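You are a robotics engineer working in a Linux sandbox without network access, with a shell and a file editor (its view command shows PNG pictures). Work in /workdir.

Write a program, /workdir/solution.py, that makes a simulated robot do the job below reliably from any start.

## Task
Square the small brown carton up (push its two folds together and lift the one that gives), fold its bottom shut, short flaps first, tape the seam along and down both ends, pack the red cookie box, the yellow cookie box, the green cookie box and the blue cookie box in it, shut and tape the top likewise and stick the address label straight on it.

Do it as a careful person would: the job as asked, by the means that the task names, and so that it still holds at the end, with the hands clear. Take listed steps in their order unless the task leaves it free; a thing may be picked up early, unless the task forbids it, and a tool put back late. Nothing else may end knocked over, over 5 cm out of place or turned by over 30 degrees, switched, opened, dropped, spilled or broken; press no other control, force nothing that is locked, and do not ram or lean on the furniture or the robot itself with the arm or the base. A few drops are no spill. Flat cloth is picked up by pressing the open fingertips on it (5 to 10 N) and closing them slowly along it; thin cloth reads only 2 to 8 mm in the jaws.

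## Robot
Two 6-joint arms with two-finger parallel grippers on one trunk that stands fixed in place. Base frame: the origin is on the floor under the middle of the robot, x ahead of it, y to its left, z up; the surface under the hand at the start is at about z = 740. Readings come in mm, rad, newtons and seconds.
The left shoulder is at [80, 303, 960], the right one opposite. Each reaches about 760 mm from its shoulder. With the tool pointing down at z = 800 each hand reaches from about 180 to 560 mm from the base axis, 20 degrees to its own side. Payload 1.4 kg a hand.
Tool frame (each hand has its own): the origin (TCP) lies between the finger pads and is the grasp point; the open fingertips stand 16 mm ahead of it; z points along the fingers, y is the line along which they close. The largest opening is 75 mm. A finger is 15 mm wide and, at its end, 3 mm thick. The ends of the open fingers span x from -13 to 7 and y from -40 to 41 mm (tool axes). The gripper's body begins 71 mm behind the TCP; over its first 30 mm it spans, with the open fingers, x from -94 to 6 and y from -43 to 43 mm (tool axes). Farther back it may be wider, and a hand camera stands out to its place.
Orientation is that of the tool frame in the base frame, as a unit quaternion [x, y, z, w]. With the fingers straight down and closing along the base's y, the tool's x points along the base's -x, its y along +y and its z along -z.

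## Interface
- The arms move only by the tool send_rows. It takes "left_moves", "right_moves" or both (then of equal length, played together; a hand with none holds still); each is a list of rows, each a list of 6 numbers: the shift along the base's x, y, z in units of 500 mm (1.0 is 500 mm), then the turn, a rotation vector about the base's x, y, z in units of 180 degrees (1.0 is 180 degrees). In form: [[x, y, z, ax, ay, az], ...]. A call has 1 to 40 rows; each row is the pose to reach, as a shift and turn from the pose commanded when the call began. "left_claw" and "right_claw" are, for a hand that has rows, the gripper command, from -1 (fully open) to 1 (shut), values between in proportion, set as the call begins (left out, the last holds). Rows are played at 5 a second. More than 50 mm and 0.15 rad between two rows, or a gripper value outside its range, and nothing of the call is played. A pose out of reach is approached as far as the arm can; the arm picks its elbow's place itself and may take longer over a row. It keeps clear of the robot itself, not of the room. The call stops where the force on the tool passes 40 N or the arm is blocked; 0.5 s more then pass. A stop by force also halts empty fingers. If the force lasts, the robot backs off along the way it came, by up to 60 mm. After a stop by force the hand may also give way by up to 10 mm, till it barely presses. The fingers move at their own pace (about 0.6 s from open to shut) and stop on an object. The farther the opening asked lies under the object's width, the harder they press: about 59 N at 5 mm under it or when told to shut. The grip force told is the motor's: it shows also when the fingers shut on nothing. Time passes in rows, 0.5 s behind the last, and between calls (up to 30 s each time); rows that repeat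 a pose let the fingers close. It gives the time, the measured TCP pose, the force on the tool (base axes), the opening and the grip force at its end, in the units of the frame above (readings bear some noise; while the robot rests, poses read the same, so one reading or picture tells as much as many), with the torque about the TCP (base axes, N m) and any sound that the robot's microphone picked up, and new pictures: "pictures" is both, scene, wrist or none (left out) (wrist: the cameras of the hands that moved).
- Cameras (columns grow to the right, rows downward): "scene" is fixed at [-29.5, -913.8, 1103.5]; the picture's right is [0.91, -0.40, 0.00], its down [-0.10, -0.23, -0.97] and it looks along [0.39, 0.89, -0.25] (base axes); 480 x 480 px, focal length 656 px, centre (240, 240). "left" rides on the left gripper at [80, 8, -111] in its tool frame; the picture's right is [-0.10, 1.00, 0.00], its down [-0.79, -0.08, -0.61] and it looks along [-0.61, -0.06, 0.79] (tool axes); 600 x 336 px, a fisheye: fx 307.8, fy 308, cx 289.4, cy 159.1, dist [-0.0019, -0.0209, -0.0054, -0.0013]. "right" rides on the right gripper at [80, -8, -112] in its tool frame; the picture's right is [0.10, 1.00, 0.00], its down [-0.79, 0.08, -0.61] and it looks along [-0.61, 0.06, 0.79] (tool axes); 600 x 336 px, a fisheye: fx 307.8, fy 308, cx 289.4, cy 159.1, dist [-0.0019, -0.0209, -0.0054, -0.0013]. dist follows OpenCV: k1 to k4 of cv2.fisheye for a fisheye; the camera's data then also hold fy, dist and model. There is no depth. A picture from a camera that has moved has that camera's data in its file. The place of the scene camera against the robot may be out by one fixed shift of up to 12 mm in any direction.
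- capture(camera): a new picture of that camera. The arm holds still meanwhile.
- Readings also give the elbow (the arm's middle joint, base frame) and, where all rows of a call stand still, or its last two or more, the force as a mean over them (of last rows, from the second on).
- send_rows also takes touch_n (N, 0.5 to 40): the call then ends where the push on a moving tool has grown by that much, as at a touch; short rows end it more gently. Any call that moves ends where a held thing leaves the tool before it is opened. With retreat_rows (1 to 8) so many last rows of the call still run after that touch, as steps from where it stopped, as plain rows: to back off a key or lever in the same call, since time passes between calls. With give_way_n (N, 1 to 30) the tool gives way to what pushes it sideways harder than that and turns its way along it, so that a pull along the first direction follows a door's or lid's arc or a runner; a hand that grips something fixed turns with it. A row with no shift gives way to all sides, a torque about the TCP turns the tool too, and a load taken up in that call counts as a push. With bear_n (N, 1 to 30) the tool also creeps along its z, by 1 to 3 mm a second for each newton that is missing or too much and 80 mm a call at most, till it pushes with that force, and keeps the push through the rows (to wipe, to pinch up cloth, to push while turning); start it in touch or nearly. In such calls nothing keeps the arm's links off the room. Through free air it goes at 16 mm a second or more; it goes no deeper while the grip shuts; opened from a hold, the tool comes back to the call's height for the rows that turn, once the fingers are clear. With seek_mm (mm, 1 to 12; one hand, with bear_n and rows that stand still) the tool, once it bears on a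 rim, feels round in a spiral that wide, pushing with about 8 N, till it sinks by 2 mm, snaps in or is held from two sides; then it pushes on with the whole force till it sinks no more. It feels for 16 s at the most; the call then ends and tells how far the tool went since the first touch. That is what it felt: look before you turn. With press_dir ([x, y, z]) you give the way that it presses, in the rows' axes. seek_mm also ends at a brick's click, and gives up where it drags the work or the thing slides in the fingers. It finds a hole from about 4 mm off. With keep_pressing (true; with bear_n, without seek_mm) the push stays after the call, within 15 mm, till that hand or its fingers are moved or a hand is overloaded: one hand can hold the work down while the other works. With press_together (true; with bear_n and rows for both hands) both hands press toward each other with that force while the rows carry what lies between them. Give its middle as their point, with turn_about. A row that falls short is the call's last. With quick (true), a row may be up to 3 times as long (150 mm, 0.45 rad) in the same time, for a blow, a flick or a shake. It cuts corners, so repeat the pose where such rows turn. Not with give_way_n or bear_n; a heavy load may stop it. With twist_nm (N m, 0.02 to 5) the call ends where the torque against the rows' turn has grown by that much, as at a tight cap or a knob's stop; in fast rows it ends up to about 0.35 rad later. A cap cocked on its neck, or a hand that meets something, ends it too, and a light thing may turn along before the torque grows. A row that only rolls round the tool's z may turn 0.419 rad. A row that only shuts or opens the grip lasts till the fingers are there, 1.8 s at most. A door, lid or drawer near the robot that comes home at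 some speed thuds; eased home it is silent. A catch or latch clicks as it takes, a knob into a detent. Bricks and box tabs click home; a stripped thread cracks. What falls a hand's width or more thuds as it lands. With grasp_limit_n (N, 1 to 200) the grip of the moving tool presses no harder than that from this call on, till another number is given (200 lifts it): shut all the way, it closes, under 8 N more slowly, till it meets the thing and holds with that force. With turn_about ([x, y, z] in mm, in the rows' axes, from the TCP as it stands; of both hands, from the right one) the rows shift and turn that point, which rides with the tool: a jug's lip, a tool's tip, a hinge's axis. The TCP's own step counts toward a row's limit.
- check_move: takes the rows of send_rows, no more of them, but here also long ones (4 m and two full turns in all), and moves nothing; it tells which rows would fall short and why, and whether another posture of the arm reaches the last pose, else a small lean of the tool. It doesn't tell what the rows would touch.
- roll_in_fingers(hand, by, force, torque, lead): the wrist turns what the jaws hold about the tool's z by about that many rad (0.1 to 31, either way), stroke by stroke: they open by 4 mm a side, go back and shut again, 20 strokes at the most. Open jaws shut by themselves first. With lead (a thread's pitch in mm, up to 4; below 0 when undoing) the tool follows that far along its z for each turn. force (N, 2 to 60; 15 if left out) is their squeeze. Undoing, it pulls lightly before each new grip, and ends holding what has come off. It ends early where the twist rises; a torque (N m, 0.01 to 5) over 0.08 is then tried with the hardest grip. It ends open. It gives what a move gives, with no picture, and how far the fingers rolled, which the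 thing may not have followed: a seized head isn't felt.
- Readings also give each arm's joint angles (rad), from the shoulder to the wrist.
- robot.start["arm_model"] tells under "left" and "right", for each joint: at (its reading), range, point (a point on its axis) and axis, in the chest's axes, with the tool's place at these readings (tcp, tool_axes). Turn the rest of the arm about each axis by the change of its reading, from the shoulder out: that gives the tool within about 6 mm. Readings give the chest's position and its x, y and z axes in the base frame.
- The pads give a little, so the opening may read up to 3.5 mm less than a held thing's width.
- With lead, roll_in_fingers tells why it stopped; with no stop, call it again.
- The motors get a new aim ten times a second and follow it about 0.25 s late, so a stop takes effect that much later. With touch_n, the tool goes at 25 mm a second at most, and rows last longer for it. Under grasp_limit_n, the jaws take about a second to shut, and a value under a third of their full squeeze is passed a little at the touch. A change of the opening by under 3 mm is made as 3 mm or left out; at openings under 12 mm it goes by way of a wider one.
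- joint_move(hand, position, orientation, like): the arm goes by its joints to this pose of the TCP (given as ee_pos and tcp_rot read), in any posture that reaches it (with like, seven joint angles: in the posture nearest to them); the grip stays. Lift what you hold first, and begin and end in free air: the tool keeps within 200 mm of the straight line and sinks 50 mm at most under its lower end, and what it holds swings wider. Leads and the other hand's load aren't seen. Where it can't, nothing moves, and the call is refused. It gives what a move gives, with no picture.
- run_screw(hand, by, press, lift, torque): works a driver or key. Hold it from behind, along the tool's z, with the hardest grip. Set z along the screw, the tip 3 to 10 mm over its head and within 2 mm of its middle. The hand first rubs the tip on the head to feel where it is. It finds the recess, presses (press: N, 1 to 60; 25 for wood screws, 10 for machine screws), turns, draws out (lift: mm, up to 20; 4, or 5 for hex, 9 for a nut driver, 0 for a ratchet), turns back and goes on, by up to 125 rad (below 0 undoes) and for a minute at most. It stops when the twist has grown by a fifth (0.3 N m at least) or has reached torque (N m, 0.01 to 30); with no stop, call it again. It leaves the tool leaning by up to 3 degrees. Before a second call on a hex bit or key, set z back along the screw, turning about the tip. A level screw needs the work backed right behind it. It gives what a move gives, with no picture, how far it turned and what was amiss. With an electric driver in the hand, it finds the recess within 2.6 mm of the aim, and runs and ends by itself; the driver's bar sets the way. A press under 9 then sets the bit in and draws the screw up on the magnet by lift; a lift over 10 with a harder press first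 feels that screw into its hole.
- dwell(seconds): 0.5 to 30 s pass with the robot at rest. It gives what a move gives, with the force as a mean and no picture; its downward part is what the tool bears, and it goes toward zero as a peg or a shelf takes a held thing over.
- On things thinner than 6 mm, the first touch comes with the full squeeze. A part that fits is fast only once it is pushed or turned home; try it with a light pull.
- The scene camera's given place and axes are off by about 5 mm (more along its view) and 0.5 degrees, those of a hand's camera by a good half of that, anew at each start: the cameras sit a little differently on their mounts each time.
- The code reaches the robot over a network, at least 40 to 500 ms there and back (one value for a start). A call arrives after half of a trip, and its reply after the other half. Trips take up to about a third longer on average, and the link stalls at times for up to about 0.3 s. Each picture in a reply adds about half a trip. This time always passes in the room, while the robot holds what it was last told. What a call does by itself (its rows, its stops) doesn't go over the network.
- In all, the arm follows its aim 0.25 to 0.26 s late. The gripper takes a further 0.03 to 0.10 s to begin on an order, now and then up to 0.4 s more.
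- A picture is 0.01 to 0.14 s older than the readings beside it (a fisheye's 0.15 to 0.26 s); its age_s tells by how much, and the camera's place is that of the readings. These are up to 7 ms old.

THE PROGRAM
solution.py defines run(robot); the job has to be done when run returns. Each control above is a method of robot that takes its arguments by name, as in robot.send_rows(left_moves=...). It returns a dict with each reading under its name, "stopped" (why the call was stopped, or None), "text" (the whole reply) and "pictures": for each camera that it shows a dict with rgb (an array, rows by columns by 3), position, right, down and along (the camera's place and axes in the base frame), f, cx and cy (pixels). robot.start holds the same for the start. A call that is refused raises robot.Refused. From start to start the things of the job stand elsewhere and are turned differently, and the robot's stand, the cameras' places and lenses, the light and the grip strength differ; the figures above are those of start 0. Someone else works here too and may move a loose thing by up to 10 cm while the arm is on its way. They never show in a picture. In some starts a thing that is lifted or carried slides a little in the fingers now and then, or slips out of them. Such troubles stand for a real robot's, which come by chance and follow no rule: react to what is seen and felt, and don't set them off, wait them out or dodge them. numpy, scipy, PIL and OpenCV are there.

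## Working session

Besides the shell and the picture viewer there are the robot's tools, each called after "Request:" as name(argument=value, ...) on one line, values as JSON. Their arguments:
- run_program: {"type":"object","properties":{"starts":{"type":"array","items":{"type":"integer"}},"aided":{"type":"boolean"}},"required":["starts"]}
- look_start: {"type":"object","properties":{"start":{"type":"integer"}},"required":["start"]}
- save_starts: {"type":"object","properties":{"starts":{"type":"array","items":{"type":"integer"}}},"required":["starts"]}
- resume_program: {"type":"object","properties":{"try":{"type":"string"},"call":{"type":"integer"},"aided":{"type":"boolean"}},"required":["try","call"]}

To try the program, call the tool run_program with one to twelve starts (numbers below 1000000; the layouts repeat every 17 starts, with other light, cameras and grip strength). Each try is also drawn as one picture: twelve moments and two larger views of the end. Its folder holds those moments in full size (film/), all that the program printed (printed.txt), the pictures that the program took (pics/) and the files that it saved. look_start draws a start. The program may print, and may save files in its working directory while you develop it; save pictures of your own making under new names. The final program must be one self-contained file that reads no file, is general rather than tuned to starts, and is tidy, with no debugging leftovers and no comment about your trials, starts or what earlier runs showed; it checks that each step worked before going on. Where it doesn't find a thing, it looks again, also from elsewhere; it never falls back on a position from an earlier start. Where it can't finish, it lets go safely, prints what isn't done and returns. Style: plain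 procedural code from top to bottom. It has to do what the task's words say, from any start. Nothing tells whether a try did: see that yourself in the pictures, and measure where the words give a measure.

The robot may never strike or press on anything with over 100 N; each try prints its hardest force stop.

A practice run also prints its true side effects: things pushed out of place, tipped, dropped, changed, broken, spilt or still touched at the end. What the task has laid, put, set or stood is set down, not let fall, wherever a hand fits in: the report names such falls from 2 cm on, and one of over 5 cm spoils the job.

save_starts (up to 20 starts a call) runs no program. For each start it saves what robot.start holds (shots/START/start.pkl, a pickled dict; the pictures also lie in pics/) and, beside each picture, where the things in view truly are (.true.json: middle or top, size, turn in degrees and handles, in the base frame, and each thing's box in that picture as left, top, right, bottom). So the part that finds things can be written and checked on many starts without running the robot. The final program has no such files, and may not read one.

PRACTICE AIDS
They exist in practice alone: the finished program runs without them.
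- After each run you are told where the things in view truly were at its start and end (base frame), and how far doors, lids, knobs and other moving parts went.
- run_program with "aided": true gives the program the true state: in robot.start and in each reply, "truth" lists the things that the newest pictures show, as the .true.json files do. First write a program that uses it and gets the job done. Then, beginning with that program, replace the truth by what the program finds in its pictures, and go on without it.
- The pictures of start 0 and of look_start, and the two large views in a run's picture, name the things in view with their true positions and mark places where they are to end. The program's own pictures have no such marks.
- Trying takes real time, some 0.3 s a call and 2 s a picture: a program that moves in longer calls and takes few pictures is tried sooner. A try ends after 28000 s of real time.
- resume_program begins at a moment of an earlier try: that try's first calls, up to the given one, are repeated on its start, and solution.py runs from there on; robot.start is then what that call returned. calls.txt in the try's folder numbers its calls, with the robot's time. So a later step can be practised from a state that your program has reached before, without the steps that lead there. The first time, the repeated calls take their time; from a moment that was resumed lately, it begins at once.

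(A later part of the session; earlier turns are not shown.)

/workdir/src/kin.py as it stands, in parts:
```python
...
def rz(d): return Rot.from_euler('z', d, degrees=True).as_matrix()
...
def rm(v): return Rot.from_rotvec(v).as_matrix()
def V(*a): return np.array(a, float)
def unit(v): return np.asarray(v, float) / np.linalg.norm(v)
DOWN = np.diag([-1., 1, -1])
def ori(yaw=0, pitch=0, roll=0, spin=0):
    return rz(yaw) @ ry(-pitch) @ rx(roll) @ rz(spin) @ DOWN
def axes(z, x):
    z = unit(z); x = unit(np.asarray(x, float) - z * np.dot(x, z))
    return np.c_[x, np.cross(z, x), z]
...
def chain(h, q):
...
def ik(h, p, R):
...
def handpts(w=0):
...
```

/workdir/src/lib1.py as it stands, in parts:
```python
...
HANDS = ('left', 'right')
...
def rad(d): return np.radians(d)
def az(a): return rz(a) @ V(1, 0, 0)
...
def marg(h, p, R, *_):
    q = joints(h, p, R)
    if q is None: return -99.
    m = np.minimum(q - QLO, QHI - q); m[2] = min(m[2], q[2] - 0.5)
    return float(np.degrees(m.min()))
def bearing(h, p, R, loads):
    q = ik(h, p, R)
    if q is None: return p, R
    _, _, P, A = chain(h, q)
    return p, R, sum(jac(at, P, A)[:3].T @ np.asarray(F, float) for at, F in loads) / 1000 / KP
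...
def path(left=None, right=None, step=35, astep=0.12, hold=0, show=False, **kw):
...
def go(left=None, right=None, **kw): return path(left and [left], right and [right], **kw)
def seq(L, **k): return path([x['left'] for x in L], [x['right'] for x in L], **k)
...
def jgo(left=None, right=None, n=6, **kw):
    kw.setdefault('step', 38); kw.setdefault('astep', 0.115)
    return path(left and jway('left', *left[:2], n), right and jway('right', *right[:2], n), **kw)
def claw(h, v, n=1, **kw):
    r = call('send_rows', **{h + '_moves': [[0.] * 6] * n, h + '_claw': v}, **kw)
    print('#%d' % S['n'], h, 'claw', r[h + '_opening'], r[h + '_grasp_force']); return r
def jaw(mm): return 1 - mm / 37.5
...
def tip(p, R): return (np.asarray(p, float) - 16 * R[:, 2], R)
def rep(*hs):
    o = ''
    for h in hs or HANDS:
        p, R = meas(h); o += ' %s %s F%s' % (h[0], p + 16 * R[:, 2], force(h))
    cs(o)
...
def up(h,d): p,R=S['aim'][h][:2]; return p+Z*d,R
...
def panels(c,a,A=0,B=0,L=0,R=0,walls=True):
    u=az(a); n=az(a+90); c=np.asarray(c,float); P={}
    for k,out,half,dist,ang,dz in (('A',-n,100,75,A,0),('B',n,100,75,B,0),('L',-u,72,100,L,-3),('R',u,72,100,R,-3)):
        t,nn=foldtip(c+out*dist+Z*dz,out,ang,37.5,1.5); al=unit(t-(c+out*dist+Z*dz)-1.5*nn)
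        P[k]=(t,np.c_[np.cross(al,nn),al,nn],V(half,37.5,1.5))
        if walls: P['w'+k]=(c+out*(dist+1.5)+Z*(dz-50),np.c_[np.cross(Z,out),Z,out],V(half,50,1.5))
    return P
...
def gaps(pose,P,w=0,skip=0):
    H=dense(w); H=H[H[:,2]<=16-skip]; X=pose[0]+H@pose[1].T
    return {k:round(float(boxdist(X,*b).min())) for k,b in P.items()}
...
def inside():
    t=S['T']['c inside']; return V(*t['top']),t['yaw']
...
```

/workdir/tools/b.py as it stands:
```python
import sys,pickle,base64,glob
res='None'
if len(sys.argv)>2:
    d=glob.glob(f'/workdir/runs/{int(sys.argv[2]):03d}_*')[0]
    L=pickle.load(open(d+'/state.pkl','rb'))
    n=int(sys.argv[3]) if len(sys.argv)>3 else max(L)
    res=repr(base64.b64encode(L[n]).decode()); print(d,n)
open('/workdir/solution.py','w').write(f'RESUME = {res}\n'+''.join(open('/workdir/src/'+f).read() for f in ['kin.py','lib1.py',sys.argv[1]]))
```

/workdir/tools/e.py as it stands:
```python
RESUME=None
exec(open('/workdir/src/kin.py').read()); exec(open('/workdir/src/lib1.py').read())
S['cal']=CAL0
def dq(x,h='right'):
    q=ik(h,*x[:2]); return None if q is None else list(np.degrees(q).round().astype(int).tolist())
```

Request:
resume_program(try="085_start0", call=175, aided=true)

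```text
start 0: the program ran to its end; ended at 344 s after 14 calls; force stops 0; side effects: post carton is still touched; post carton back is still touched; picture: runs/086_start0/film.png
truly, at the start (base frame, mm): small brown carton middle [350.0, 84.0, 741.0], turned -99.0 degrees; red cookie box middle [305.0, 311.0, 759.0], turned -77.0 degrees; small brown carton inside top [306.0, 91.0, 818.0], turned -99.0 degrees; yellow cookie box middle [413.0, 425.0, 759.0], turned -144.0 degrees; green cookie box middle [437.0, 292.0, 759.0], turned -54.0 degrees; blue cookie box middle [534.0, 454.0, 759.0], turned 179.0 degrees; address label middle [371.0, -434.0, 815.0], turned -90.0 degrees; small brown carton back bottom flap middle [239.0, -50.0, 750.0], turned to 0.0 degrees (shut 90.0, open 0.0); small brown carton back wall middle [326.0, -64.0, 750.0], turned to 178.0 degrees (shut 90.0, open 0.0); small brown carton right wall middle [322.0, -89.0, 744.0], turned to 2.0 degrees (shut 90.0, open 0.0); small brown carton front bottom flap middle [263.0, 98.0, 741.0], turned to 0.0 degrees (shut 90.0, open 0.0); small brown carton left bottom flap middle [271.0, 122.0, 748.0], turned to 0.0 degrees (shut 90.0, open 0.0); small brown carton left wall middle [354.0, 108.0, 748.0], turned to 2.0 degrees (shut 90.0, open 0.0); small brown carton back top flap middle [413.0, -78.0, 750.0], turned to 0.0 degrees (shut 90.0, open 0.0); small brown carton right top flap middle [405.0, -103.0, 744.0], turned to -0.0 degrees (shut 90.0, open 0.0); small brown carton front top flap middle [437.0, 70.0, 741.0], turned to 0.0 degrees (shut 90.0, open 0.0)
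truly, at the end (base frame, mm): small brown carton middle [359.0, 75.0, 865.0], turned -177.0 degrees; red cookie box middle [305.0, 311.0, 759.0], turned -77.0 degrees; small brown carton inside top [364.0, -2.0, 910.0], turned -177.0 degrees; address label middle [371.0, -434.0, 815.0], turned -90.0 degrees; small brown carton back wall middle [368.0, -78.0, 865.0], turned to 90.2 degrees (shut 90.0, open 0.0); small brown carton back bottom flap middle [366.0, -40.0, 915.0], turned to 90.2 degrees (shut 90.0, open 0.0); small brown carton front bottom flap middle [362.0, 37.0, 915.0], turned to 90.2 degrees (shut 90.0, open 0.0); small brown carton right bottom flap middle [300.0, -5.0, 912.0], turned to 89.9 degrees (shut 90.0, open 0.0); small brown carton left wall middle [465.0, 4.0, 865.0], turned to 89.8 degrees (shut 90.0, open 0.0); small brown carton front top flap middle [359.0, 74.0, 778.0], turned to 1.0 degrees (shut 90.0, open 0.0); small brown carton back top flap middle [368.0, -78.0, 778.0], turned to -0.4 degrees (shut 90.0, open 0.0); small brown carton right wall middle [262.0, -8.0, 865.0], turned to 89.8 degrees (shut 90.0, open 0.0); small brown carton left top flap middle [465.0, 4.0, 781.0], turned to -0.0 degrees (shut 90.0, open 0.0); small brown carton right top flap middle [262.0, -8.0, 781.0], turned to 0.0 degrees (shut 90.0, open 0.0); red tape gun middle [448.0, -262.0, 769.0], turned 19.0 degrees; carton leaflet middle [651.0, 85.0, 873.0], turned -93.0 degrees
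truly, parts that move: small brown carton back bottom flap turns from 90 (shut) to 0 (open) degrees: 0 at the start, 0 to 90.3 on the way, 90.2 at the end; small brown carton back wall turns from 90 (shut) to 0 (open) degrees: 178 at the start, 90.2 to 178 on the way, 90.2 at the end; small brown carton right wall turns from 90 (shut) to 0 (open) degrees: 2 at the start, 2 to 89.8 on the way, 89.8 at the end; small brown carton front bottom flap turns from 90 (shut) to 0 (open) degrees: 0 at the start, 0 to 90.3 on the way, 90.2 at the end; small brown carton left bottom flap turns from 90 (shut) to 0 (open) degrees: 0 at the start, 0 to 90 on the way, 89.9 at the end; small brown carton left wall turns from 90 (shut) to 0 (open) degrees: 2 at the start, 2 to 89.8 on the way, 89.8 at the end; small brown carton back top flap turns from 90 (shut) to 0 (open) degrees: 0 at the start, -0.9 to 0 on the way, -0.4 at the end; small brown carton right top flap turns from 90 (shut) to 0 (open) degrees: -0 at the start, -0 to -0 on the way, 0 at the end
176 37 [421. -75. 923.] -1  [415.9  78.2 896.5] [-2. 10.  0.] [421.3 -77.8 903.2] [-1. -9.  0.]
177 37 [386. -55. 953.] -1  [380.3  98.1 922.4] [ 1.  8. -2.] [385.9 -57.9 934.2] [ 1. -9.  0.]
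178 37 [385. -76. 920.] -1  [378.2  77.7 896.8] [1. 9. 1.] [385.3 -78.8 901.1] [ 1. -7.  2.]
179 33 [384. -77. 921.] -5  [377.9  77.  896.2] [ 0. 10. -0.] [385.1 -79.2 901.7] [ 1. -9.  1.]
180 29 [382. -76. 922.] -9  [378.1  77.2 895.5] [ 0. 10.  1.] [384.6 -78.9 902.6] [  0. -10.   1.]
181 33 [387. -76. 924.] -6  [379.1  76.9 896.1] [-1.  9. -2.] [388.6 -78.8 904.5] [ 0. -8. -2.]
182 37 [388. -76. 924.] -2  [379.7  77.4 898.1] [-1.  8. -2.] [388.4 -78.7 904.7] [-1. -8. -2.]
183 40 [388. -76. 925.] 0  [380.1  77.1 898.7] [-1.  7. -2.] [387.9 -79.  905.2] [-0. -7. -1.]
184 43 [388. -76. 925.] 3  [379.9  77.2 899. ] [-1.  8. -2.] [387.3 -79.  905.5] [ 1. -8. -1.]
185 46 [389. -76. 923.] 7  [379.7  77.4 898.4] [-1.  8. -2.] [387.1 -78.8 903.8] [ 0. -8. -1.]
186 49 [390. -76. 923.] 9  [380.9  77.6 899.5] [-1.  8. -3.] [387.3 -78.6 903.4] [-1. -8. -1.]
187 52 [392. -76. 924.] 12  [379.5  77.2 899.2] [-1.  7. -2.] [387.6 -78.9 904.5] [-1. -8. -1.]
188 55 [393. -75. 921.] 15  [379.1  77.3 898.4] [-1.  8. -2.] [387.6 -78.8 904.5] [-1. -8. -1.]
189 58 [368. -78. 865.] 0  [381.9  77.  902.8] [-1.  8. -0.] [388.4 -79.3 903.8] [-0. -8. -0.]
calls 189
```

```bash
cd /workdir
cat >> src/lib1.py <<'E'
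def sq(h,c,b,half,phi,F=0,fw=.13,dn=.2):
    g=1 if h=='left' else -1; inn=az(b-90*g); z=unit(inn+fw*az(b)-dn*Z)
    R=rm(-g*z*rad(phi))@axes(z,-Z); t=c-inn*(half+2)
    return bearing(h,*tip(t,R),[(t,F*inn)])
E
cat > /tmp/a.py <<'E'
exec(open('/workdir/tools/e.py').read())
for c,b in (((385,0),0),((350,0),0),((420,0),0),((385,40),0),((385,0),6)):
 for fw,dn in ((.05,.2),(.13,.2),(.2,.2)):
    o=''
    for h in HANDS: o+=' | '+' '.join('%3.0f'%marg(h,*sq(h,V(*c,z),b,78,phi,0,fw,dn)) for phi,z in ((-90,812),(-90,845),(-90,900),(-45,900),(0,900),(45,900),(90,900),(90,845),(90,812)))
    print(c,b,fw,dn,o)
E
python3 /tmp/a.py
```

```text
(385, 0) 0 0.05 0.2  | -17 -17 -17  15  14  13  13  13  13 | -16 -16 -16  14  13  12  12  12  12
(385, 0) 0 0.13 0.2  |  -5  -5  -5  19  18  17  16  16  16 |  -4  -4  -4  18  17  16  15  15  15
(385, 0) 0 0.2 0.2  |   2   2   2  24  22  20  19  19  19 |   3   3   3  22  21  19  18  18  18
(350, 0) 0 0.05 0.2  | -14 -14 -14  16  15  14  13  13  13 | -13 -13 -13  15  14  13  12  12  12
(350, 0) 0 0.13 0.2  |  -3  -3  -3  20  19  17  16  16  16 |  -2  -2  -2  19  18  16  15  15  15
(350, 0) 0 0.2 0.2  |  -5   4   4  17  23  21  19  19  19 |   2   5   5  20  22  20  18  18  18
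(420, 0) 0 0.05 0.2  | -20 -20 -20  14  14  13  12  12  12 | -19 -19 -19  13  13  12  11  11  11
(420, 0) 0 0.13 0.2  |  -7  -7  -7  18  17  16  15  15  15 |  -6  -6  -6  17  16  15  14  14  14
(420, 0) 0 0.2 0.2  |   1   1   1  22  21  19  18  18  18 |   2   2   2  21  20  18  17  17  17
(385, 40) 0 0.05 0.2  | -46 -46 -46   4  10  10  10  10  10 |  -2  -2  -2  19  18  17  16  16  16
(385, 40) 0 0.13 0.2  | -24 -24 -24  13  13  12  11  11  11 |   6   6   6  25  23  21  20  20  20
(385, 40) 0 0.2 0.2  | -11 -11 -11  17  16  14  13  13  13 |   8  10  10  29  27  25  23  23  23
(385, 0) 6 0.05 0.2  |  -2  -2  -2  21  20  18  17  17  17 | -43 -43 -43   6  10   9   9   9   9
(385, 0) 6 0.13 0.2  |  -0   5   5  21  25  22  21  21  21 | -22 -22 -22  12  12  11  11  11  11
(385, 0) 6 0.2 0.2  |  -8  -0  10  19  26  26  24  24  18 |  -9  -9  -9  16  15  14  13  13  13
```

```bash
cd /workdir && cat > /tmp/a.py <<'E'
exec(open('/workdir/tools/e.py').read())
for c,b in (((385,0),0),((385,40),0),((385,0),6),((385,50),-8)):
 for fw,dn in ((.13,.2),(.2,.2),(.2,.16)):
    o=''
    for h in HANDS: o+=' | '+' '.join('%3.0f'%marg(h,*sq(h,V(*c,z),b,78,phi,0,fw,dn)) for phi,z in ((-60,812),(-60,845),(-60,900),(-30,900),(0,900),(60,900),(120,900),(120,845),(120,812)))
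    print(c,b,fw,dn,o)
for phi in (-60,120):
    p,R,_=sq('right',V(385,0,812),0,78,phi,0,.18,.19); print(R[:,0]*10,(p+handpts(0)@R.T)[:,2].min(),chain('right',ik('right',p,R))[2][3:])
E
python3 /tmp/a.py
sed -i 's/fw=.13,dn=.2)/fw=.18,dn=.19)/' src/lib1.py
cat > src/p1.py <<'E'
def main():
    def Q(c,a,half,phi,F=0): return {h:sq(h,c,a,half,phi,F) for h in HANDS}
    def st(phi=0,k=0):
        T=S['T']; w=V(*T['c back wall']['centre']); d=w-V(*T['c back top flap']['centre']); o=''
        print(S['n'],phi,w,round(np.degrees(np.arctan2(d[0],d[2]))),end=' | '); return w-k*unit(d)+V(0,76.5,0)
    c=st(0,20)
    jgo(**Q(c+70*Z,0,120,-60),left_claw=1,right_claw=1)
    for (p0,p1),z in zip([(-60,120),(120,-60),(120,-60),(-60,120)],(812,845,812,845)):
        seq([Q(c+60*Z,0,100,x) for x in ((p0,) if (p0,z) in ((-60,812),(120,845)) else (p1,30,p0))]); go(**Q(c,0,92,p0)); go(**Q(c,0,78,p0),step=6,hold=1); go(**Q(c,0,76,p0,8),step=3,hold=3)
        c2=V(385,0,903)
        for phi in np.linspace(p0,p1,5): go(**Q(c2,0,76,phi,8),step=12,astep=.08,hold=1,pictures='scene'); st(phi)
        c2[2]=z; go(**Q(c2,0,76,p1,8),step=8,hold=1); go(**Q(c2,0,92,p1),step=8,pictures='scene'); c=st(0,20); print()
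E
python3 tools/b.py p1.py 76 170
```

```text
(385, 0) 0 0.13 0.2  |  19  19  19  19  18  16  15  15  15 |  18  18  18  18  17  15  14  14  14
(385, 0) 0 0.2 0.2  |  13  22  23  23  22  19  18  18  18 |  19  23  23  22  21  18  17  17  17
(385, 0) 0 0.2 0.16  |   5  13  22  22  21  18  17  17  17 |  11  19  21  21  20  17  16  16  16
(385, 40) 0 0.13 0.2  |   8   8   8  13  13  12  11  11  11 |  21  25  25  24  23  20  19  19  19
(385, 40) 0 0.2 0.2  |  17  17  17  16  16  14  13  13  13 |  13  21  28  29  27  24  22  22  22
(385, 40) 0 0.2 0.16  |  15  15  15  15  14  12  12  12  12 |   7  14  27  28  26  23  18  18  18
(385, 0) 6 0.13 0.2  |   6  16  19  24  25  22  20  20  20 |  10  10  10  12  12  11  10  10  10
(385, 0) 6 0.2 0.2  |  -1   8  17  21  26  25  23  19  14 |  16  16  16  16  15  13  13  13  13
(385, 0) 6 0.2 0.16  |  -8   0  16  20  25  24  19  12   6 |  14  14  14  14  13  12  11  11  11
(385, 50) -8 0.13 0.2  | -41 -41 -41  -8   9   9  10  10  10 |   5  13  24  28  33  30  16  16  16
(385, 50) -8 0.2 0.2  | -18 -18 -18  10  10  10   9   9   9 |   1   9  22  26  30  35  13  13  10
(385, 50) -8 0.2 0.16  | -17 -17 -17   8   8   7   7   7   7 |  -5   3  19  25  29  31  10  10   5
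[ 8.4 -2.4 -4.9] 768.6108460700666 [[ 251.6 -259.4  900. ]
 [ 316.5 -245.6  867.1]
 [ 322.6 -211.5  860.6]]
[-8.4  2.4  4.9] 743.5292873533962 [[ 329.2 -273.2  865.6]
 [ 390.  -267.1  823.9]
 [ 396.2 -232.9  817.4]]
/workdir/runs/076_start0 170
```

Request:
resume_program(try="076_start0", call=170, aided=true)

```text
start 0: the program ran to its end; ended at 427 s after 46 calls; force stops 0; side effects: none; picture: runs/087_start0/film.png
truly, at the start (base frame, mm): small brown carton middle [350.0, 84.0, 741.0], turned -99.0 degrees; red cookie box middle [305.0, 311.0, 759.0], turned -77.0 degrees; small brown carton inside top [306.0, 91.0, 818.0], turned -99.0 degrees; yellow cookie box middle [413.0, 425.0, 759.0], turned -144.0 degrees; green cookie box middle [437.0, 292.0, 759.0], turned -54.0 degrees; blue cookie box middle [534.0, 454.0, 759.0], turned 179.0 degrees; address label middle [371.0, -434.0, 815.0], turned -90.0 degrees; small brown carton back bottom flap middle [239.0, -50.0, 750.0], turned to 0.0 degrees (shut 90.0, open 0.0); small brown carton back wall middle [326.0, -64.0, 750.0], turned to 178.0 degrees (shut 90.0, open 0.0); small brown carton right wall middle [322.0, -89.0, 744.0], turned to 2.0 degrees (shut 90.0, open 0.0); small brown carton front bottom flap middle [263.0, 98.0, 741.0], turned to 0.0 degrees (shut 90.0, open 0.0); small brown carton left bottom flap middle [271.0, 122.0, 748.0], turned to 0.0 degrees (shut 90.0, open 0.0); small brown carton left wall middle [354.0, 108.0, 748.0], turned to 2.0 degrees (shut 90.0, open 0.0); small brown carton back top flap middle [413.0, -78.0, 750.0], turned to 0.0 degrees (shut 90.0, open 0.0); small brown carton right top flap middle [405.0, -103.0, 744.0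], turned to -0.0 degrees (shut 90.0, open 0.0); small brown carton front top flap middle [437.0, 70.0, 741.0], turned to 0.0 degrees (shut 90.0, open 0.0)
truly, at the end (base frame, mm): small brown carton middle [385.0, 77.0, 865.0], turned -178.0 degrees; red cookie box middle [305.0, 311.0, 759.0], turned -77.0 degrees; small brown carton inside top [388.0, 0.0, 910.0], turned -178.0 degrees; yellow cookie box middle [413.0, 425.0, 759.0], turned -144.0 degrees; green cookie box middle [439.0, 310.0, 759.0], turned -50.0 degrees; blue cookie box middle [534.0, 454.0, 759.0], turned 179.0 degrees; address label middle [371.0, -434.0, 815.0], turned -90.0 degrees; small brown carton back wall middle [390.0, -76.0, 865.0], turned to 90.2 degrees (shut 90.0, open 0.0); small brown carton front top flap middle [385.0, 76.0, 778.0], turned to 1.1 degrees (shut 90.0, open 0.0); small brown carton back top flap middle [390.0, -77.0, 778.0], turned to -0.8 degrees (shut 90.0, open 0.0); small brown carton back bottom flap middle [389.0, -38.0, 915.0], turned to 90.1 degrees (shut 90.0, open 0.0); small brown carton front bottom flap middle [387.0, 39.0, 915.0], turned to 90.1 degrees (shut 90.0, open 0.0); small brown carton right bottom flap middle [324.0, -2.0, 912.0], turned to 89.8 degrees (shut 90.0, open 0.0); small brown carton right wall middle [286.0, -3.0, 865.0], turned to 89.8 degrees (shut 90.0, open 0.0); small brown carton right top flap middle [286.0, -3.0, 781.0], turned to 0.0 degrees (shut 90.0, open 0.0); red tape gun middle [467.0, -268.0, 769.0], turned 16.0 degrees
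truly, parts that move: small brown carton back bottom flap turns from 90 (shut) to 0 (open) degrees: 0 at the start, 0 to 90.3 on the way, 90.1 at the end; small brown carton back wall turns from 90 (shut) to 0 (open) degrees: 178 at the start, 90.2 to 178 on the way, 90.2 at the end; small brown carton right wall turns from 90 (shut) to 0 (open) degrees: 2 at the start, 2 to 89.8 on the way, 89.8 at the end; small brown carton front bottom flap turns from 90 (shut) to 0 (open) degrees: 0 at the start, 0 to 90.3 on the way, 90.1 at the end; small brown carton left bottom flap turns from 90 (shut) to 0 (open) degrees: 0 at the start, 0 to 90 on the way, 89.8 at the end; small brown carton left wall turns from 90 (shut) to 0 (open) degrees: 2 at the start, 2 to 89.8 on the way, 89.8 at the end; small brown carton back top flap turns from 90 (shut) to 0 (open) degrees: 0 at the start, -0.9 to 0 on the way, -0.8 at the end; small brown carton right top flap turns from 90 (shut) to 0 (open) degrees: -0 at the start, -0 to -0 on the way, 0 at the end
170 0 [386. -82. 865.] 0 | 176 -60.0 [386. -76. 924.] -1 | 177 -15.0 [400. -76. 917.] 43 | 178 30.0 [407. -76. 904.] 88 | 179 75.0 [402. -76. 890.] 134 | 180 120.0 [386. -77. 884.] 179 | 182 0 [387. -76. 791.] 180 | 
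187 120.0 [383. -76. 880.] -179 | 188 75.0 [400. -76. 885.] 139 | 189 30.0 [407. -75. 897.] 97 | 190 -15.0 [407. -75. 917.] 55 | 191 -60.0 [393. -75. 925.] 14 | 193 0 [389. -75. 865.] 0 | 
198 120.0 [383. -75. 920.] 1 | 199 75.0 [374. -76. 917.] -43 | 200 30.0 [368. -77. 904.] -87 | 201 -15.0 [374. -77. 892.] -133 | 202 -60.0 [385. -77. 886.] -174 | 204 0 [391. -77. 791.] 180 | 
210 -60.0 [379. -77. 882.] -179 | 211 -15.0 [367. -77. 890.] -137 | 212 30.0 [361. -77. 906.] -95 | 213 75.0 [371. -76. 923.] -53 | 214 120.0 [389. -76. 929.] -8 | 216 0 [390. -76. 865.] 0 | 
calls 216
```

```bash
cd /workdir
cat > /tmp/a.py <<'E'
exec(open('/workdir/tools/e.py').read())
P=panels(V(0,0,841),0)
def put(u,n,pitch,roll,deep=18,drop=2):
    R=ori(0,pitch,roll); Rc=ori(0,0,roll)@DOWN.T
    c=V(u,n,746+drop+27*abs(np.sin(rad(roll)))+19*np.cos(rad(roll))); t=c+Rc@V(0,0,19-deep)
    return tip(t,R)
for deep in (14,20):
 for pitch in (-6,-12,-18):
  for n,roll in ((28,10),(31,15),(33,20)):
    x=put(-48,n,pitch,roll,deep); g=gaps(x,P,62); print(deep,pitch,n,roll,{k:min(g[k],g['w'+k]) for k in 'ABLR'},end=' ')
    for c,a in (((375,90),0),((375,130),0),((360,120),-20),((385,0),-90),((385,60),-90)):
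        print([round(marg('left',V(*c,0)+rz(a)@y[0],rz(a)@y[1])) for y in (x,put(-48,-n,pitch,-roll,deep))],end=' ')
    print()
E
python3 /tmp/a.py
```

```text
14 -6 28 10 {'A': 33, 'B': 5, 'L': 7, 'R': 40} [31, 44] [34, 45] [38, 42] [38, 18] [46, 26] 
14 -6 31 15 {'A': 30, 'B': 9, 'L': 5, 'R': 40} [27, 48] [31, 48] [36, 43] [44, 11] [52, 19] 
14 -6 33 20 {'A': 24, 'B': 12, 'L': 6, 'R': 40} [22, 52] [27, 52] [35, 44] [51, 4] [59, 12] 
14 -12 28 10 {'A': 33, 'B': 5, 'L': 8, 'R': 30} [24, 36] [27, 38] [30, 34] [31, 11] [40, 20] 
14 -12 31 15 {'A': 30, 'B': 9, 'L': 8, 'R': 30} [20, 40] [24, 41] [29, 35] [37, 4] [47, 14] 
14 -12 33 20 {'A': 20, 'B': 12, 'L': 7, 'R': 30} [15, 44] [20, 44] [27, 36] [44, -5] [54, 7] 
14 -18 28 10 {'A': 33, 'B': 5, 'L': 5, 'R': 20} [16, 29] [20, 30] [22, 26] [23, 3] [34, 15] 
14 -18 31 15 {'A': 30, 'B': 9, 'L': 3, 'R': 20} [13, 32] [17, 33] [21, 27] [30, -6] [41, 8] 
14 -18 33 20 {'A': 18, 'B': 12, 'L': 0, 'R': 21} [8, 36] [14, 36] [19, 28] [37, -99] [48, 2] 
20 -6 28 10 {'A': 34, 'B': 3, 'L': 5, 'R': 40} [32, 45] [36, 46] [39, 43] [39, 19] [47, 27] 
20 -6 31 15 {'A': 31, 'B': 7, 'L': 5, 'R': 40} [28, 49] [32, 50] [38, 44] [45, 12] [53, 20] 
20 -6 33 20 {'A': 23, 'B': 10, 'L': 5, 'R': 40} [23, 53] [28, 53] [36, 45] [52, 5] [60, 14] 
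20 -12 28 10 {'A': 34, 'B': 3, 'L': 7, 'R': 30} [25, 37] [28, 39] [31, 35] [31, 12] [41, 22] 
20 -12 31 15 {'A': 31, 'B': 7, 'L': 7, 'R': 30} [21, 41] [25, 42] [30, 36] [38, 5] [48, 15] 
20 -12 33 20 {'A': 20, 'B': 10, 'L': 6, 'R': 30} [17, 45] [22, 45] [28, 37] [45, -3] [55, 9] 
20 -18 28 10 {'A': 34, 'B': 3, 'L': 3, 'R': 20} [17, 29] [21, 31] [23, 27] [24, 4] [35, 16] 
20 -18 31 15 {'A': 31, 'B': 7, 'L': 2, 'R': 20} [14, 33] [18, 34] [22, 28] [30, -4] [42, 9] 
20 -18 33 20 {'A': 18, 'B': 10, 'L': 0, 'R': 21} [10, 37] [15, 37] [20, 29] [37, -17] [49, 3] 
```

```bash
cd /workdir && cat >> src/lib1.py <<'E'
def wrap(a,m=360): return (a+m/2)%m-m/2
def home(h): g=1 if h=='left' else -1; return V(300,280*g,1000),ori(-20*g,30)
def ck(name):
    t=S['T'][name+' cookie box']; print('#%d'%S['n'],name,t['centre'],t['yaw'],t['tilt'],name+' cookie box' in S['now']); return V(*t['centre']),t['yaw']
def pack(name,c,a,s,pitch=-10,roll=17):
    p,y=ck(name); y=max((y,y+180),key=lambda y:marg('left',*tip(p,ori(y,pitch)))); P=tip(p+2*Z,ori(y,pitch)); print('m',marg('left',*P))
    jgo(left=(P[0]+70*Z,P[1]),left_claw=-1); go(left=P,step=15,hold=1); claw('left',1,1,grasp_limit_n=15)
    go(left=up('left',80)); R=ori(a,pitch,s*roll)
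    def T(u,n,z): return tip(V(c[0],c[1],z)+rz(a)@V(u,s*n,0),R)
    jgo(left=(P[0]*V(1,1,0)+960*Z-unit((P[0]-V(60,300,0))*V(1,1,0))*30,P[1])); jgo(left=T(-25,10,955),hold=1)
    path(left=[T(-32,20,880),T(-45,32,800),T(-45,32,775)],step=14,hold=1,pictures='wrist'); rep('left'); ck(name)
    claw('left',jaw(63),2); path(left=[T(-42,28,810),T(-30,10,880),T(-25,0,950)],step=20,pictures='wrist'); rep('left'); ck(name)
E
cat > src/p1.py <<'E'
def main():
    go(left=up('left',130),right=up('right',130)); jgo(left=home('left'),right=home('right'),pictures='both')
    c,a=V(391,-1,841),0
    pack('red',c,a,1); pack('green',c,a,-1); print(inside())
E
python3 tools/b.py p1.py 87 204
```

```text
/workdir/runs/087_start0 204
```

Request:
resume_program(try="087_start0", call=204, aided=true)

```text
start 0: the program crashed; ended at 409 s after 7 calls; force stops 0; side effects: cookie box red is still touched; picture: runs/088_start0/film.png
truly, at the start (base frame, mm): small brown carton middle [350.0, 84.0, 741.0], turned -99.0 degrees; red cookie box middle [305.0, 311.0, 759.0], turned -77.0 degrees; small brown carton inside top [306.0, 91.0, 818.0], turned -99.0 degrees; yellow cookie box middle [413.0, 425.0, 759.0], turned -144.0 degrees; green cookie box middle [437.0, 292.0, 759.0], turned -54.0 degrees; blue cookie box middle [534.0, 454.0, 759.0], turned 179.0 degrees; address label middle [371.0, -434.0, 815.0], turned -90.0 degrees; small brown carton back bottom flap middle [239.0, -50.0, 750.0], turned to 0.0 degrees (shut 90.0, open 0.0); small brown carton back wall middle [326.0, -64.0, 750.0], turned to 178.0 degrees (shut 90.0, open 0.0); small brown carton right wall middle [322.0, -89.0, 744.0], turned to 2.0 degrees (shut 90.0, open 0.0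); small brown carton front bottom flap middle [263.0, 98.0, 741.0], turned to 0.0 degrees (shut 90.0, open 0.0); small brown carton left bottom flap middle [271.0, 122.0, 748.0], turned to 0.0 degrees (shut 90.0, open 0.0); small brown carton left wall middle [354.0, 108.0, 748.0], turned to 2.0 degrees (shut 90.0, open 0.0); small brown carton back top flap middle [413.0, -78.0, 750.0], turned to 0.0 degrees (shut 90.0, open 0.0); small brown carton right top flap middle [405.0, -103.0, 744.0], turned to -0.0 degrees (shut 90.0, open 0.0); small brown carton front top flap middle [437.0, 70.0, 741.0], turned to 0.0 degrees (shut 90.0, open 0.0)
truly, at the end (base frame, mm): small brown carton middle [390.0, 76.0, 791.0], turned 0.0 degrees; red cookie box middle [275.0, 310.0, 944.0], turned -77.0 degrees; yellow cookie box middle [413.0, 425.0, 759.0], turned -144.0 degrees; green cookie box middle [437.0, 292.0, 759.0], turned -54.0 degrees; blue cookie box middle [534.0, 454.0, 759.0], turned 179.0 degrees; address label middle [371.0, -434.0, 815.0], turned -90.0 degrees; small brown carton back top flap middle [391.0, -77.0, 879.0], turned to -0.9 degrees (shut 90.0, open 0.0); small brown carton front top flap middle [390.0, 76.0, 879.0], turned to 1.1 degrees (shut 90.0, open 0.0); label feeder middle [397.0, -434.0, 777.0], turned -90.0 degrees; red tape gun middle [465.0, -268.0, 769.0], turned 16.0 degrees; small brown carton back wall middle [391.0, -77.0, 791.0], turned to 90.2 degrees (shut 90.0, open 0.0); small brown carton left top flap middle [288.0, -1.0, 876.0], turned to -0.0 degrees (shut 90.0, open 0.0); small brown carton left wall middle [288.0, -1.0, 791.0], turned to 89.8 degrees (shut 90.0, open 0.0); small brown carton right top flap middle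 [492.0, 0.0, 876.0], turned to 0.0 degrees (shut 90.0, open 0.0); small brown carton back bottom flap middle [390.0, -39.0, 742.0], turned to 90.1 degrees (shut 90.0, open 0.0); small brown carton left bottom flap middle [326.0, 0.0, 745.0], turned to 89.8 degrees (shut 90.0, open 0.0)
truly, parts that move: small brown carton back bottom flap turns from 90 (shut) to 0 (open) degrees: 0 at the start, 0 to 90.3 on the way, 90.1 at the end; small brown carton back wall turns from 90 (shut) to 0 (open) degrees: 178 at the start, 90.2 to 178 on the way, 90.2 at the end; small brown carton right wall turns from 90 (shut) to 0 (open) degrees: 2 at the start, 2 to 89.8 on the way, 89.8 at the end; small brown carton front bottom flap turns from 90 (shut) to 0 (open) degrees: 0 at the start, 0 to 90.3 on the way, 90.1 at the end; small brown carton left bottom flap turns from 90 (shut) to 0 (open) degrees: 0 at the start, 0 to 90 on the way, 89.8 at the end; small brown carton left wall turns from 90 (shut) to 0 (open) degrees: 2 at the start, 2 to 89.8 on the way, 89.8 at the end; small brown carton back top flap turns from 90 (shut) to 0 (open) degrees: 0 at the start, -0.9 to 0 on the way, -0.9 at the end; small brown carton right top flap turns from 90 (shut) to 0 (open) degrees: -0 at the start, -0 to -0 on the way, 0 at the end
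#206 red [305.0, 311.0, 759.0] -77.0 0 True
m 43.49924719356412
#209 left claw 51.7 14.1
calls 211
Traceback (most recent call last):
  File "solution.py", line 98, in run
    try: main()
         ~~~~^^
  File "solution.py", line 365, in main
    pack('red',c,a,1); pack('green',c,a,-1); print(inside())
    ~~~~^^^^^^^^^^^^^
  File "solution.py", line 359, in pack
    jgo(left=(P[0]*V(1,1,0)+960*Z-unit((P[0]-V(60,300,0))*V(1,1,0))*30,P[1])); jgo(left=T(-25,10,955),hold=1)
                                                                               ~~~^^^^^^^^^^^^^^^^^^^^^^^^^^^
  File "solution.py", line 188, in jgo
    return path(left and jway('left', *left[:2], n), right and jway('right', *right[:2], n), **kw)
                         ~~~~^^^^^^^^^^^^^^^^^^^^^^
  File "solution.py", line 185, in jway
    return [chain(h, q0 + (q1 - q0) * t)[:2] for t in np.linspace(0, 1, n + 1)[1:]]
                           ~~~^~~~
TypeError: unsupported operand type(s) for -: 'NoneType' and 'float'
```

```bash
cd /workdir && python3 - <<'E'
s=open('src/lib1.py').read()
s=s.replace("def T(u,n,z): return tip(V(c[0],c[1],z)+rz(a)@V(u,s*n,0),R)","def T(u,n,z): return tip(V(c[0],c[1],z)+rz(a)@V(u,s*n,0),ori(a,np.interp(z,(800,880,960),(pitch,0,15)),s*np.interp(z,(830,960),(roll,0))))")
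s=s.replace("jgo(left=T(-25,10,955),hold=1)","jgo(left=T(-25,10,960),hold=1)").replace("path(left=[T(-32,20,880),T(-45,32,800)","path(left=[T(-32,20,880),T(-40,27,830),T(-45,32,800)")
open('src/lib1.py','w').write(s)
E
cat > /tmp/a.py <<'E'
exec(open('/workdir/tools/e.py').read())
for c,a in (((391,-1),0),((375,90),0),((375,130),0),((385,0),-90),((385,60),-90),((385,60),-80)):
  for s in (1,-1):
    def T(u,n,z): return tip(V(c[0],c[1],z)+rz(a)@V(u,s*n,0),ori(a,np.interp(z,(800,880,960),(-10,0,15)),s*np.interp(z,(830,960),(17,0))))
    print(c,a,s,[round(marg('left',*x)) for x in (T(-25,10,960),T(-32,20,880),T(-40,27,830),T(-45,32,800),T(-45,32,775))])
E
python3 /tmp/a.py; python3 tools/b.py p1.py 87 204
```

```text
(391, -1) 0 1 [12, 1, -4, -2, 2]
(391, -1) 0 -1 [10, 22, 33, 34, 38]
(375, 90) 0 1 [21, 15, 14, 17, 21]
(375, 90) 0 -1 [20, 30, 38, 40, 45]
(375, 130) 0 1 [23, 19, 19, 21, 25]
(375, 130) 0 -1 [22, 30, 38, 40, 45]
(385, 0) -90 1 [8, 25, 37, 38, 42]
(385, 0) -90 -1 [11, 1, -3, 0, 4]
(385, 60) -90 1 [12, 31, 45, 47, 52]
(385, 60) -90 -1 [14, 8, 6, 10, 14]
(385, 60) -80 1 [15, 29, 40, 42, 47]
(385, 60) -80 -1 [17, 10, 7, 10, 14]
/workdir/runs/087_start0 204
```

Request:
resume_program(try="087_start0", call=204, aided=true)

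```text
start 0: the program ran to its end; ended at 446 s after 20 calls; force stops 0; side effects: none; picture: runs/089_start0/film.png
truly, at the start (base frame, mm): small brown carton middle [350.0, 84.0, 741.0], turned -99.0 degrees; red cookie box middle [305.0, 311.0, 759.0], turned -77.0 degrees; small brown carton inside top [306.0, 91.0, 818.0], turned -99.0 degrees; yellow cookie box middle [413.0, 425.0, 759.0], turned -144.0 degrees; green cookie box middle [437.0, 292.0, 759.0], turned -54.0 degrees; blue cookie box middle [534.0, 454.0, 759.0], turned 179.0 degrees; address label middle [371.0, -434.0, 815.0], turned -90.0 degrees; small brown carton back bottom flap middle [239.0, -50.0, 750.0], turned to 0.0 degrees (shut 90.0, open 0.0); small brown carton back wall middle [326.0, -64.0, 750.0], turned to 178.0 degrees (shut 90.0, open 0.0); small brown carton right wall middle [322.0, -89.0, 744.0], turned to 2.0 degrees (shut 90.0, open 0.0); small brown carton front bottom flap middle [263.0, 98.0, 741.0], turned to 0.0 degrees (shut 90.0, open 0.0); small brown carton left bottom flap middle [271.0, 122.0, 748.0], turned to 0.0 degrees (shut 90.0, open 0.0); small brown carton left wall middle [354.0, 108.0, 748.0], turned to 2.0 degrees (shut 90.0, open 0.0); small brown carton back top flap middle [413.0, -78.0, 750.0], turned to 0.0 degrees (shut 90.0, open 0.0); small brown carton right top flap middle [405.0, -103.0, 744.0], turned to -0.0 degrees (shut 90.0, open 0.0); small brown carton front top flap middle [437.0, 70.0, 741.0], turned to 0.0 degrees (shut 90.0, open 0.0)
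truly, at the end (base frame, mm): small brown carton inside top [342.0, 122.0, 817.0], turned -34.0 degrees; address label middle [371.0, -434.0, 815.0], turned -90.0 degrees; small brown carton back wall middle [356.0, 142.0, 902.0], turned to 90.2 degrees (shut 90.0, open 0.0); small brown carton back bottom flap middle [334.0, 110.0, 853.0], turned to 90.1 degrees (shut 90.0, open 0.0); small brown carton right bottom flap middle [394.0, 84.0, 817.0], turned to 89.8 degrees (shut 90.0, open 0.0); small brown carton right wall middle [450.0, 100.0, 828.0], turned to 89.8 degrees (shut 90.0, open 0.0); small brown carton back top flap middle [404.0, 213.0, 923.0], turned to -1.2 degrees (shut 90.0, open 0.0); small brown carton front bottom flap middle [344.0, 125.0, 778.0], turned to 90.1 degrees (shut 90.0, open 0.0); small brown carton left bottom flap middle [288.0, 156.0, 817.0], turned to 89.8 degrees (shut 90.0, open 0.0); small brown carton right top flap middle [497.0, 168.0, 847.0], turned to -1.4 degrees (shut 90.0, open 0.0); small brown carton left wall middle [282.0, 214.0, 828.0], turned to 89.8 degrees (shut 90.0, open 0.0); label feeder middle [397.0, -434.0, 777.0], turned -90.0 degrees; red tape gun middle [465.0, -268.0, 769.0], turned 16.0 degrees; carton leaflet middle [651.0, 85.0, 873.0], turned -93.0 degrees
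truly, parts that move: small brown carton back bottom flap turns from 90 (shut) to 0 (open) degrees: 0 at the start, 0 to 90.1 on the way, 90.1 at the end; small brown carton back wall turns from 90 (shut) to 0 (open) degrees: 178 at the start, 90.2 to 178 on the way, 90.2 at the end; small brown carton right wall turns from 90 (shut) to 0 (open) degrees: 2 at the start, 2 to 89.8 on the way, 89.8 at the end; small brown carton front bottom flap turns from 90 (shut) to 0 (open) degrees: 0 at the start, 0 to 90.1 on the way, 90.1 at the end; small brown carton left bottom flap turns from 90 (shut) to 0 (open) degrees: 0 at the start, 0 to 89.8 on the way, 89.8 at the end; small brown carton left wall turns from 90 (shut) to 0 (open) degrees: 2 at the start, 2 to 89.8 on the way, 89.8 at the end; small brown carton back top flap turns from 90 (shut) to 0 (open) degrees: 0 at the start, -1.6 to 2 on the way, -1.2 at the end; small brown carton right top flap turns from 90 (shut) to 0 (open) degrees: -0 at the start, -1.5 to -0 on the way, -1.4 at the end
#206 red [305.0, 311.0, 759.0] -77.0 0 True
m 43.49924719356412
#209 left claw 51.7 14.1
!! margin left -4 [42. 63. 42. 92. 99. 41.] row 9 of 16
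#213 l at [364.9  11.6 803.2] err [ 16.3 -14.7  13.2] [-4.  -4.5 -0.1] F [ 0.2 -0.8  1.5] op 51.7
     the left forearm leant on something, up to 7 N: 
#213  l [363.5  15.2 787.7] F[ 0.2 -0.8  1.5] mid [390.  -2. 796.] y1 t91 th=89.8 
#213 red [364.0, 13.0, 788.0] -3.0 13 True
#214 left claw 62.6 0.1
!! margin left -4 [42. 66. 42. 92. 97. 40.] row 1 of 10
#215 l at [362.7  -1.2 963.4] err [ 0.3  0.2 -2.2] [0.2 0.1 0. ] F [ 2.5 -2.1  1. ] op 62.6
     the left forearm leant on something, up to 7 N: 
#215  l [366.3  -0.8 947.8] F[ 2.5 -2.1  1. ] mid [390.  -2. 791.] y2 t90 th=89.8 
#215 red [368.0, 13.0, 765.0] -3.0 4 True
#215 green [437.0, 292.0, 759.0] -54.0 0 True
m 31.61486609443335
#218 left claw 0.0 0.6
#222  l [345.7 -32.9 775.2] F[ 0.8 -0.8  0.2] mid [364. 158. 828.] y-35 t14 th=89.8 
#222 green [445.0, 299.0, 759.0] -57.0 0 False
#223 left claw 62.9 0.0
#224  l [365.3   0.7 947.4] F[-1.6  1.7 -1.3] mid [366. 157. 828.] y-34 t14 th=89.8 
#224 green [445.0, 299.0, 759.0] -57.0 0 False
(array([342., 122., 817.]), -34.0)
calls 224
```

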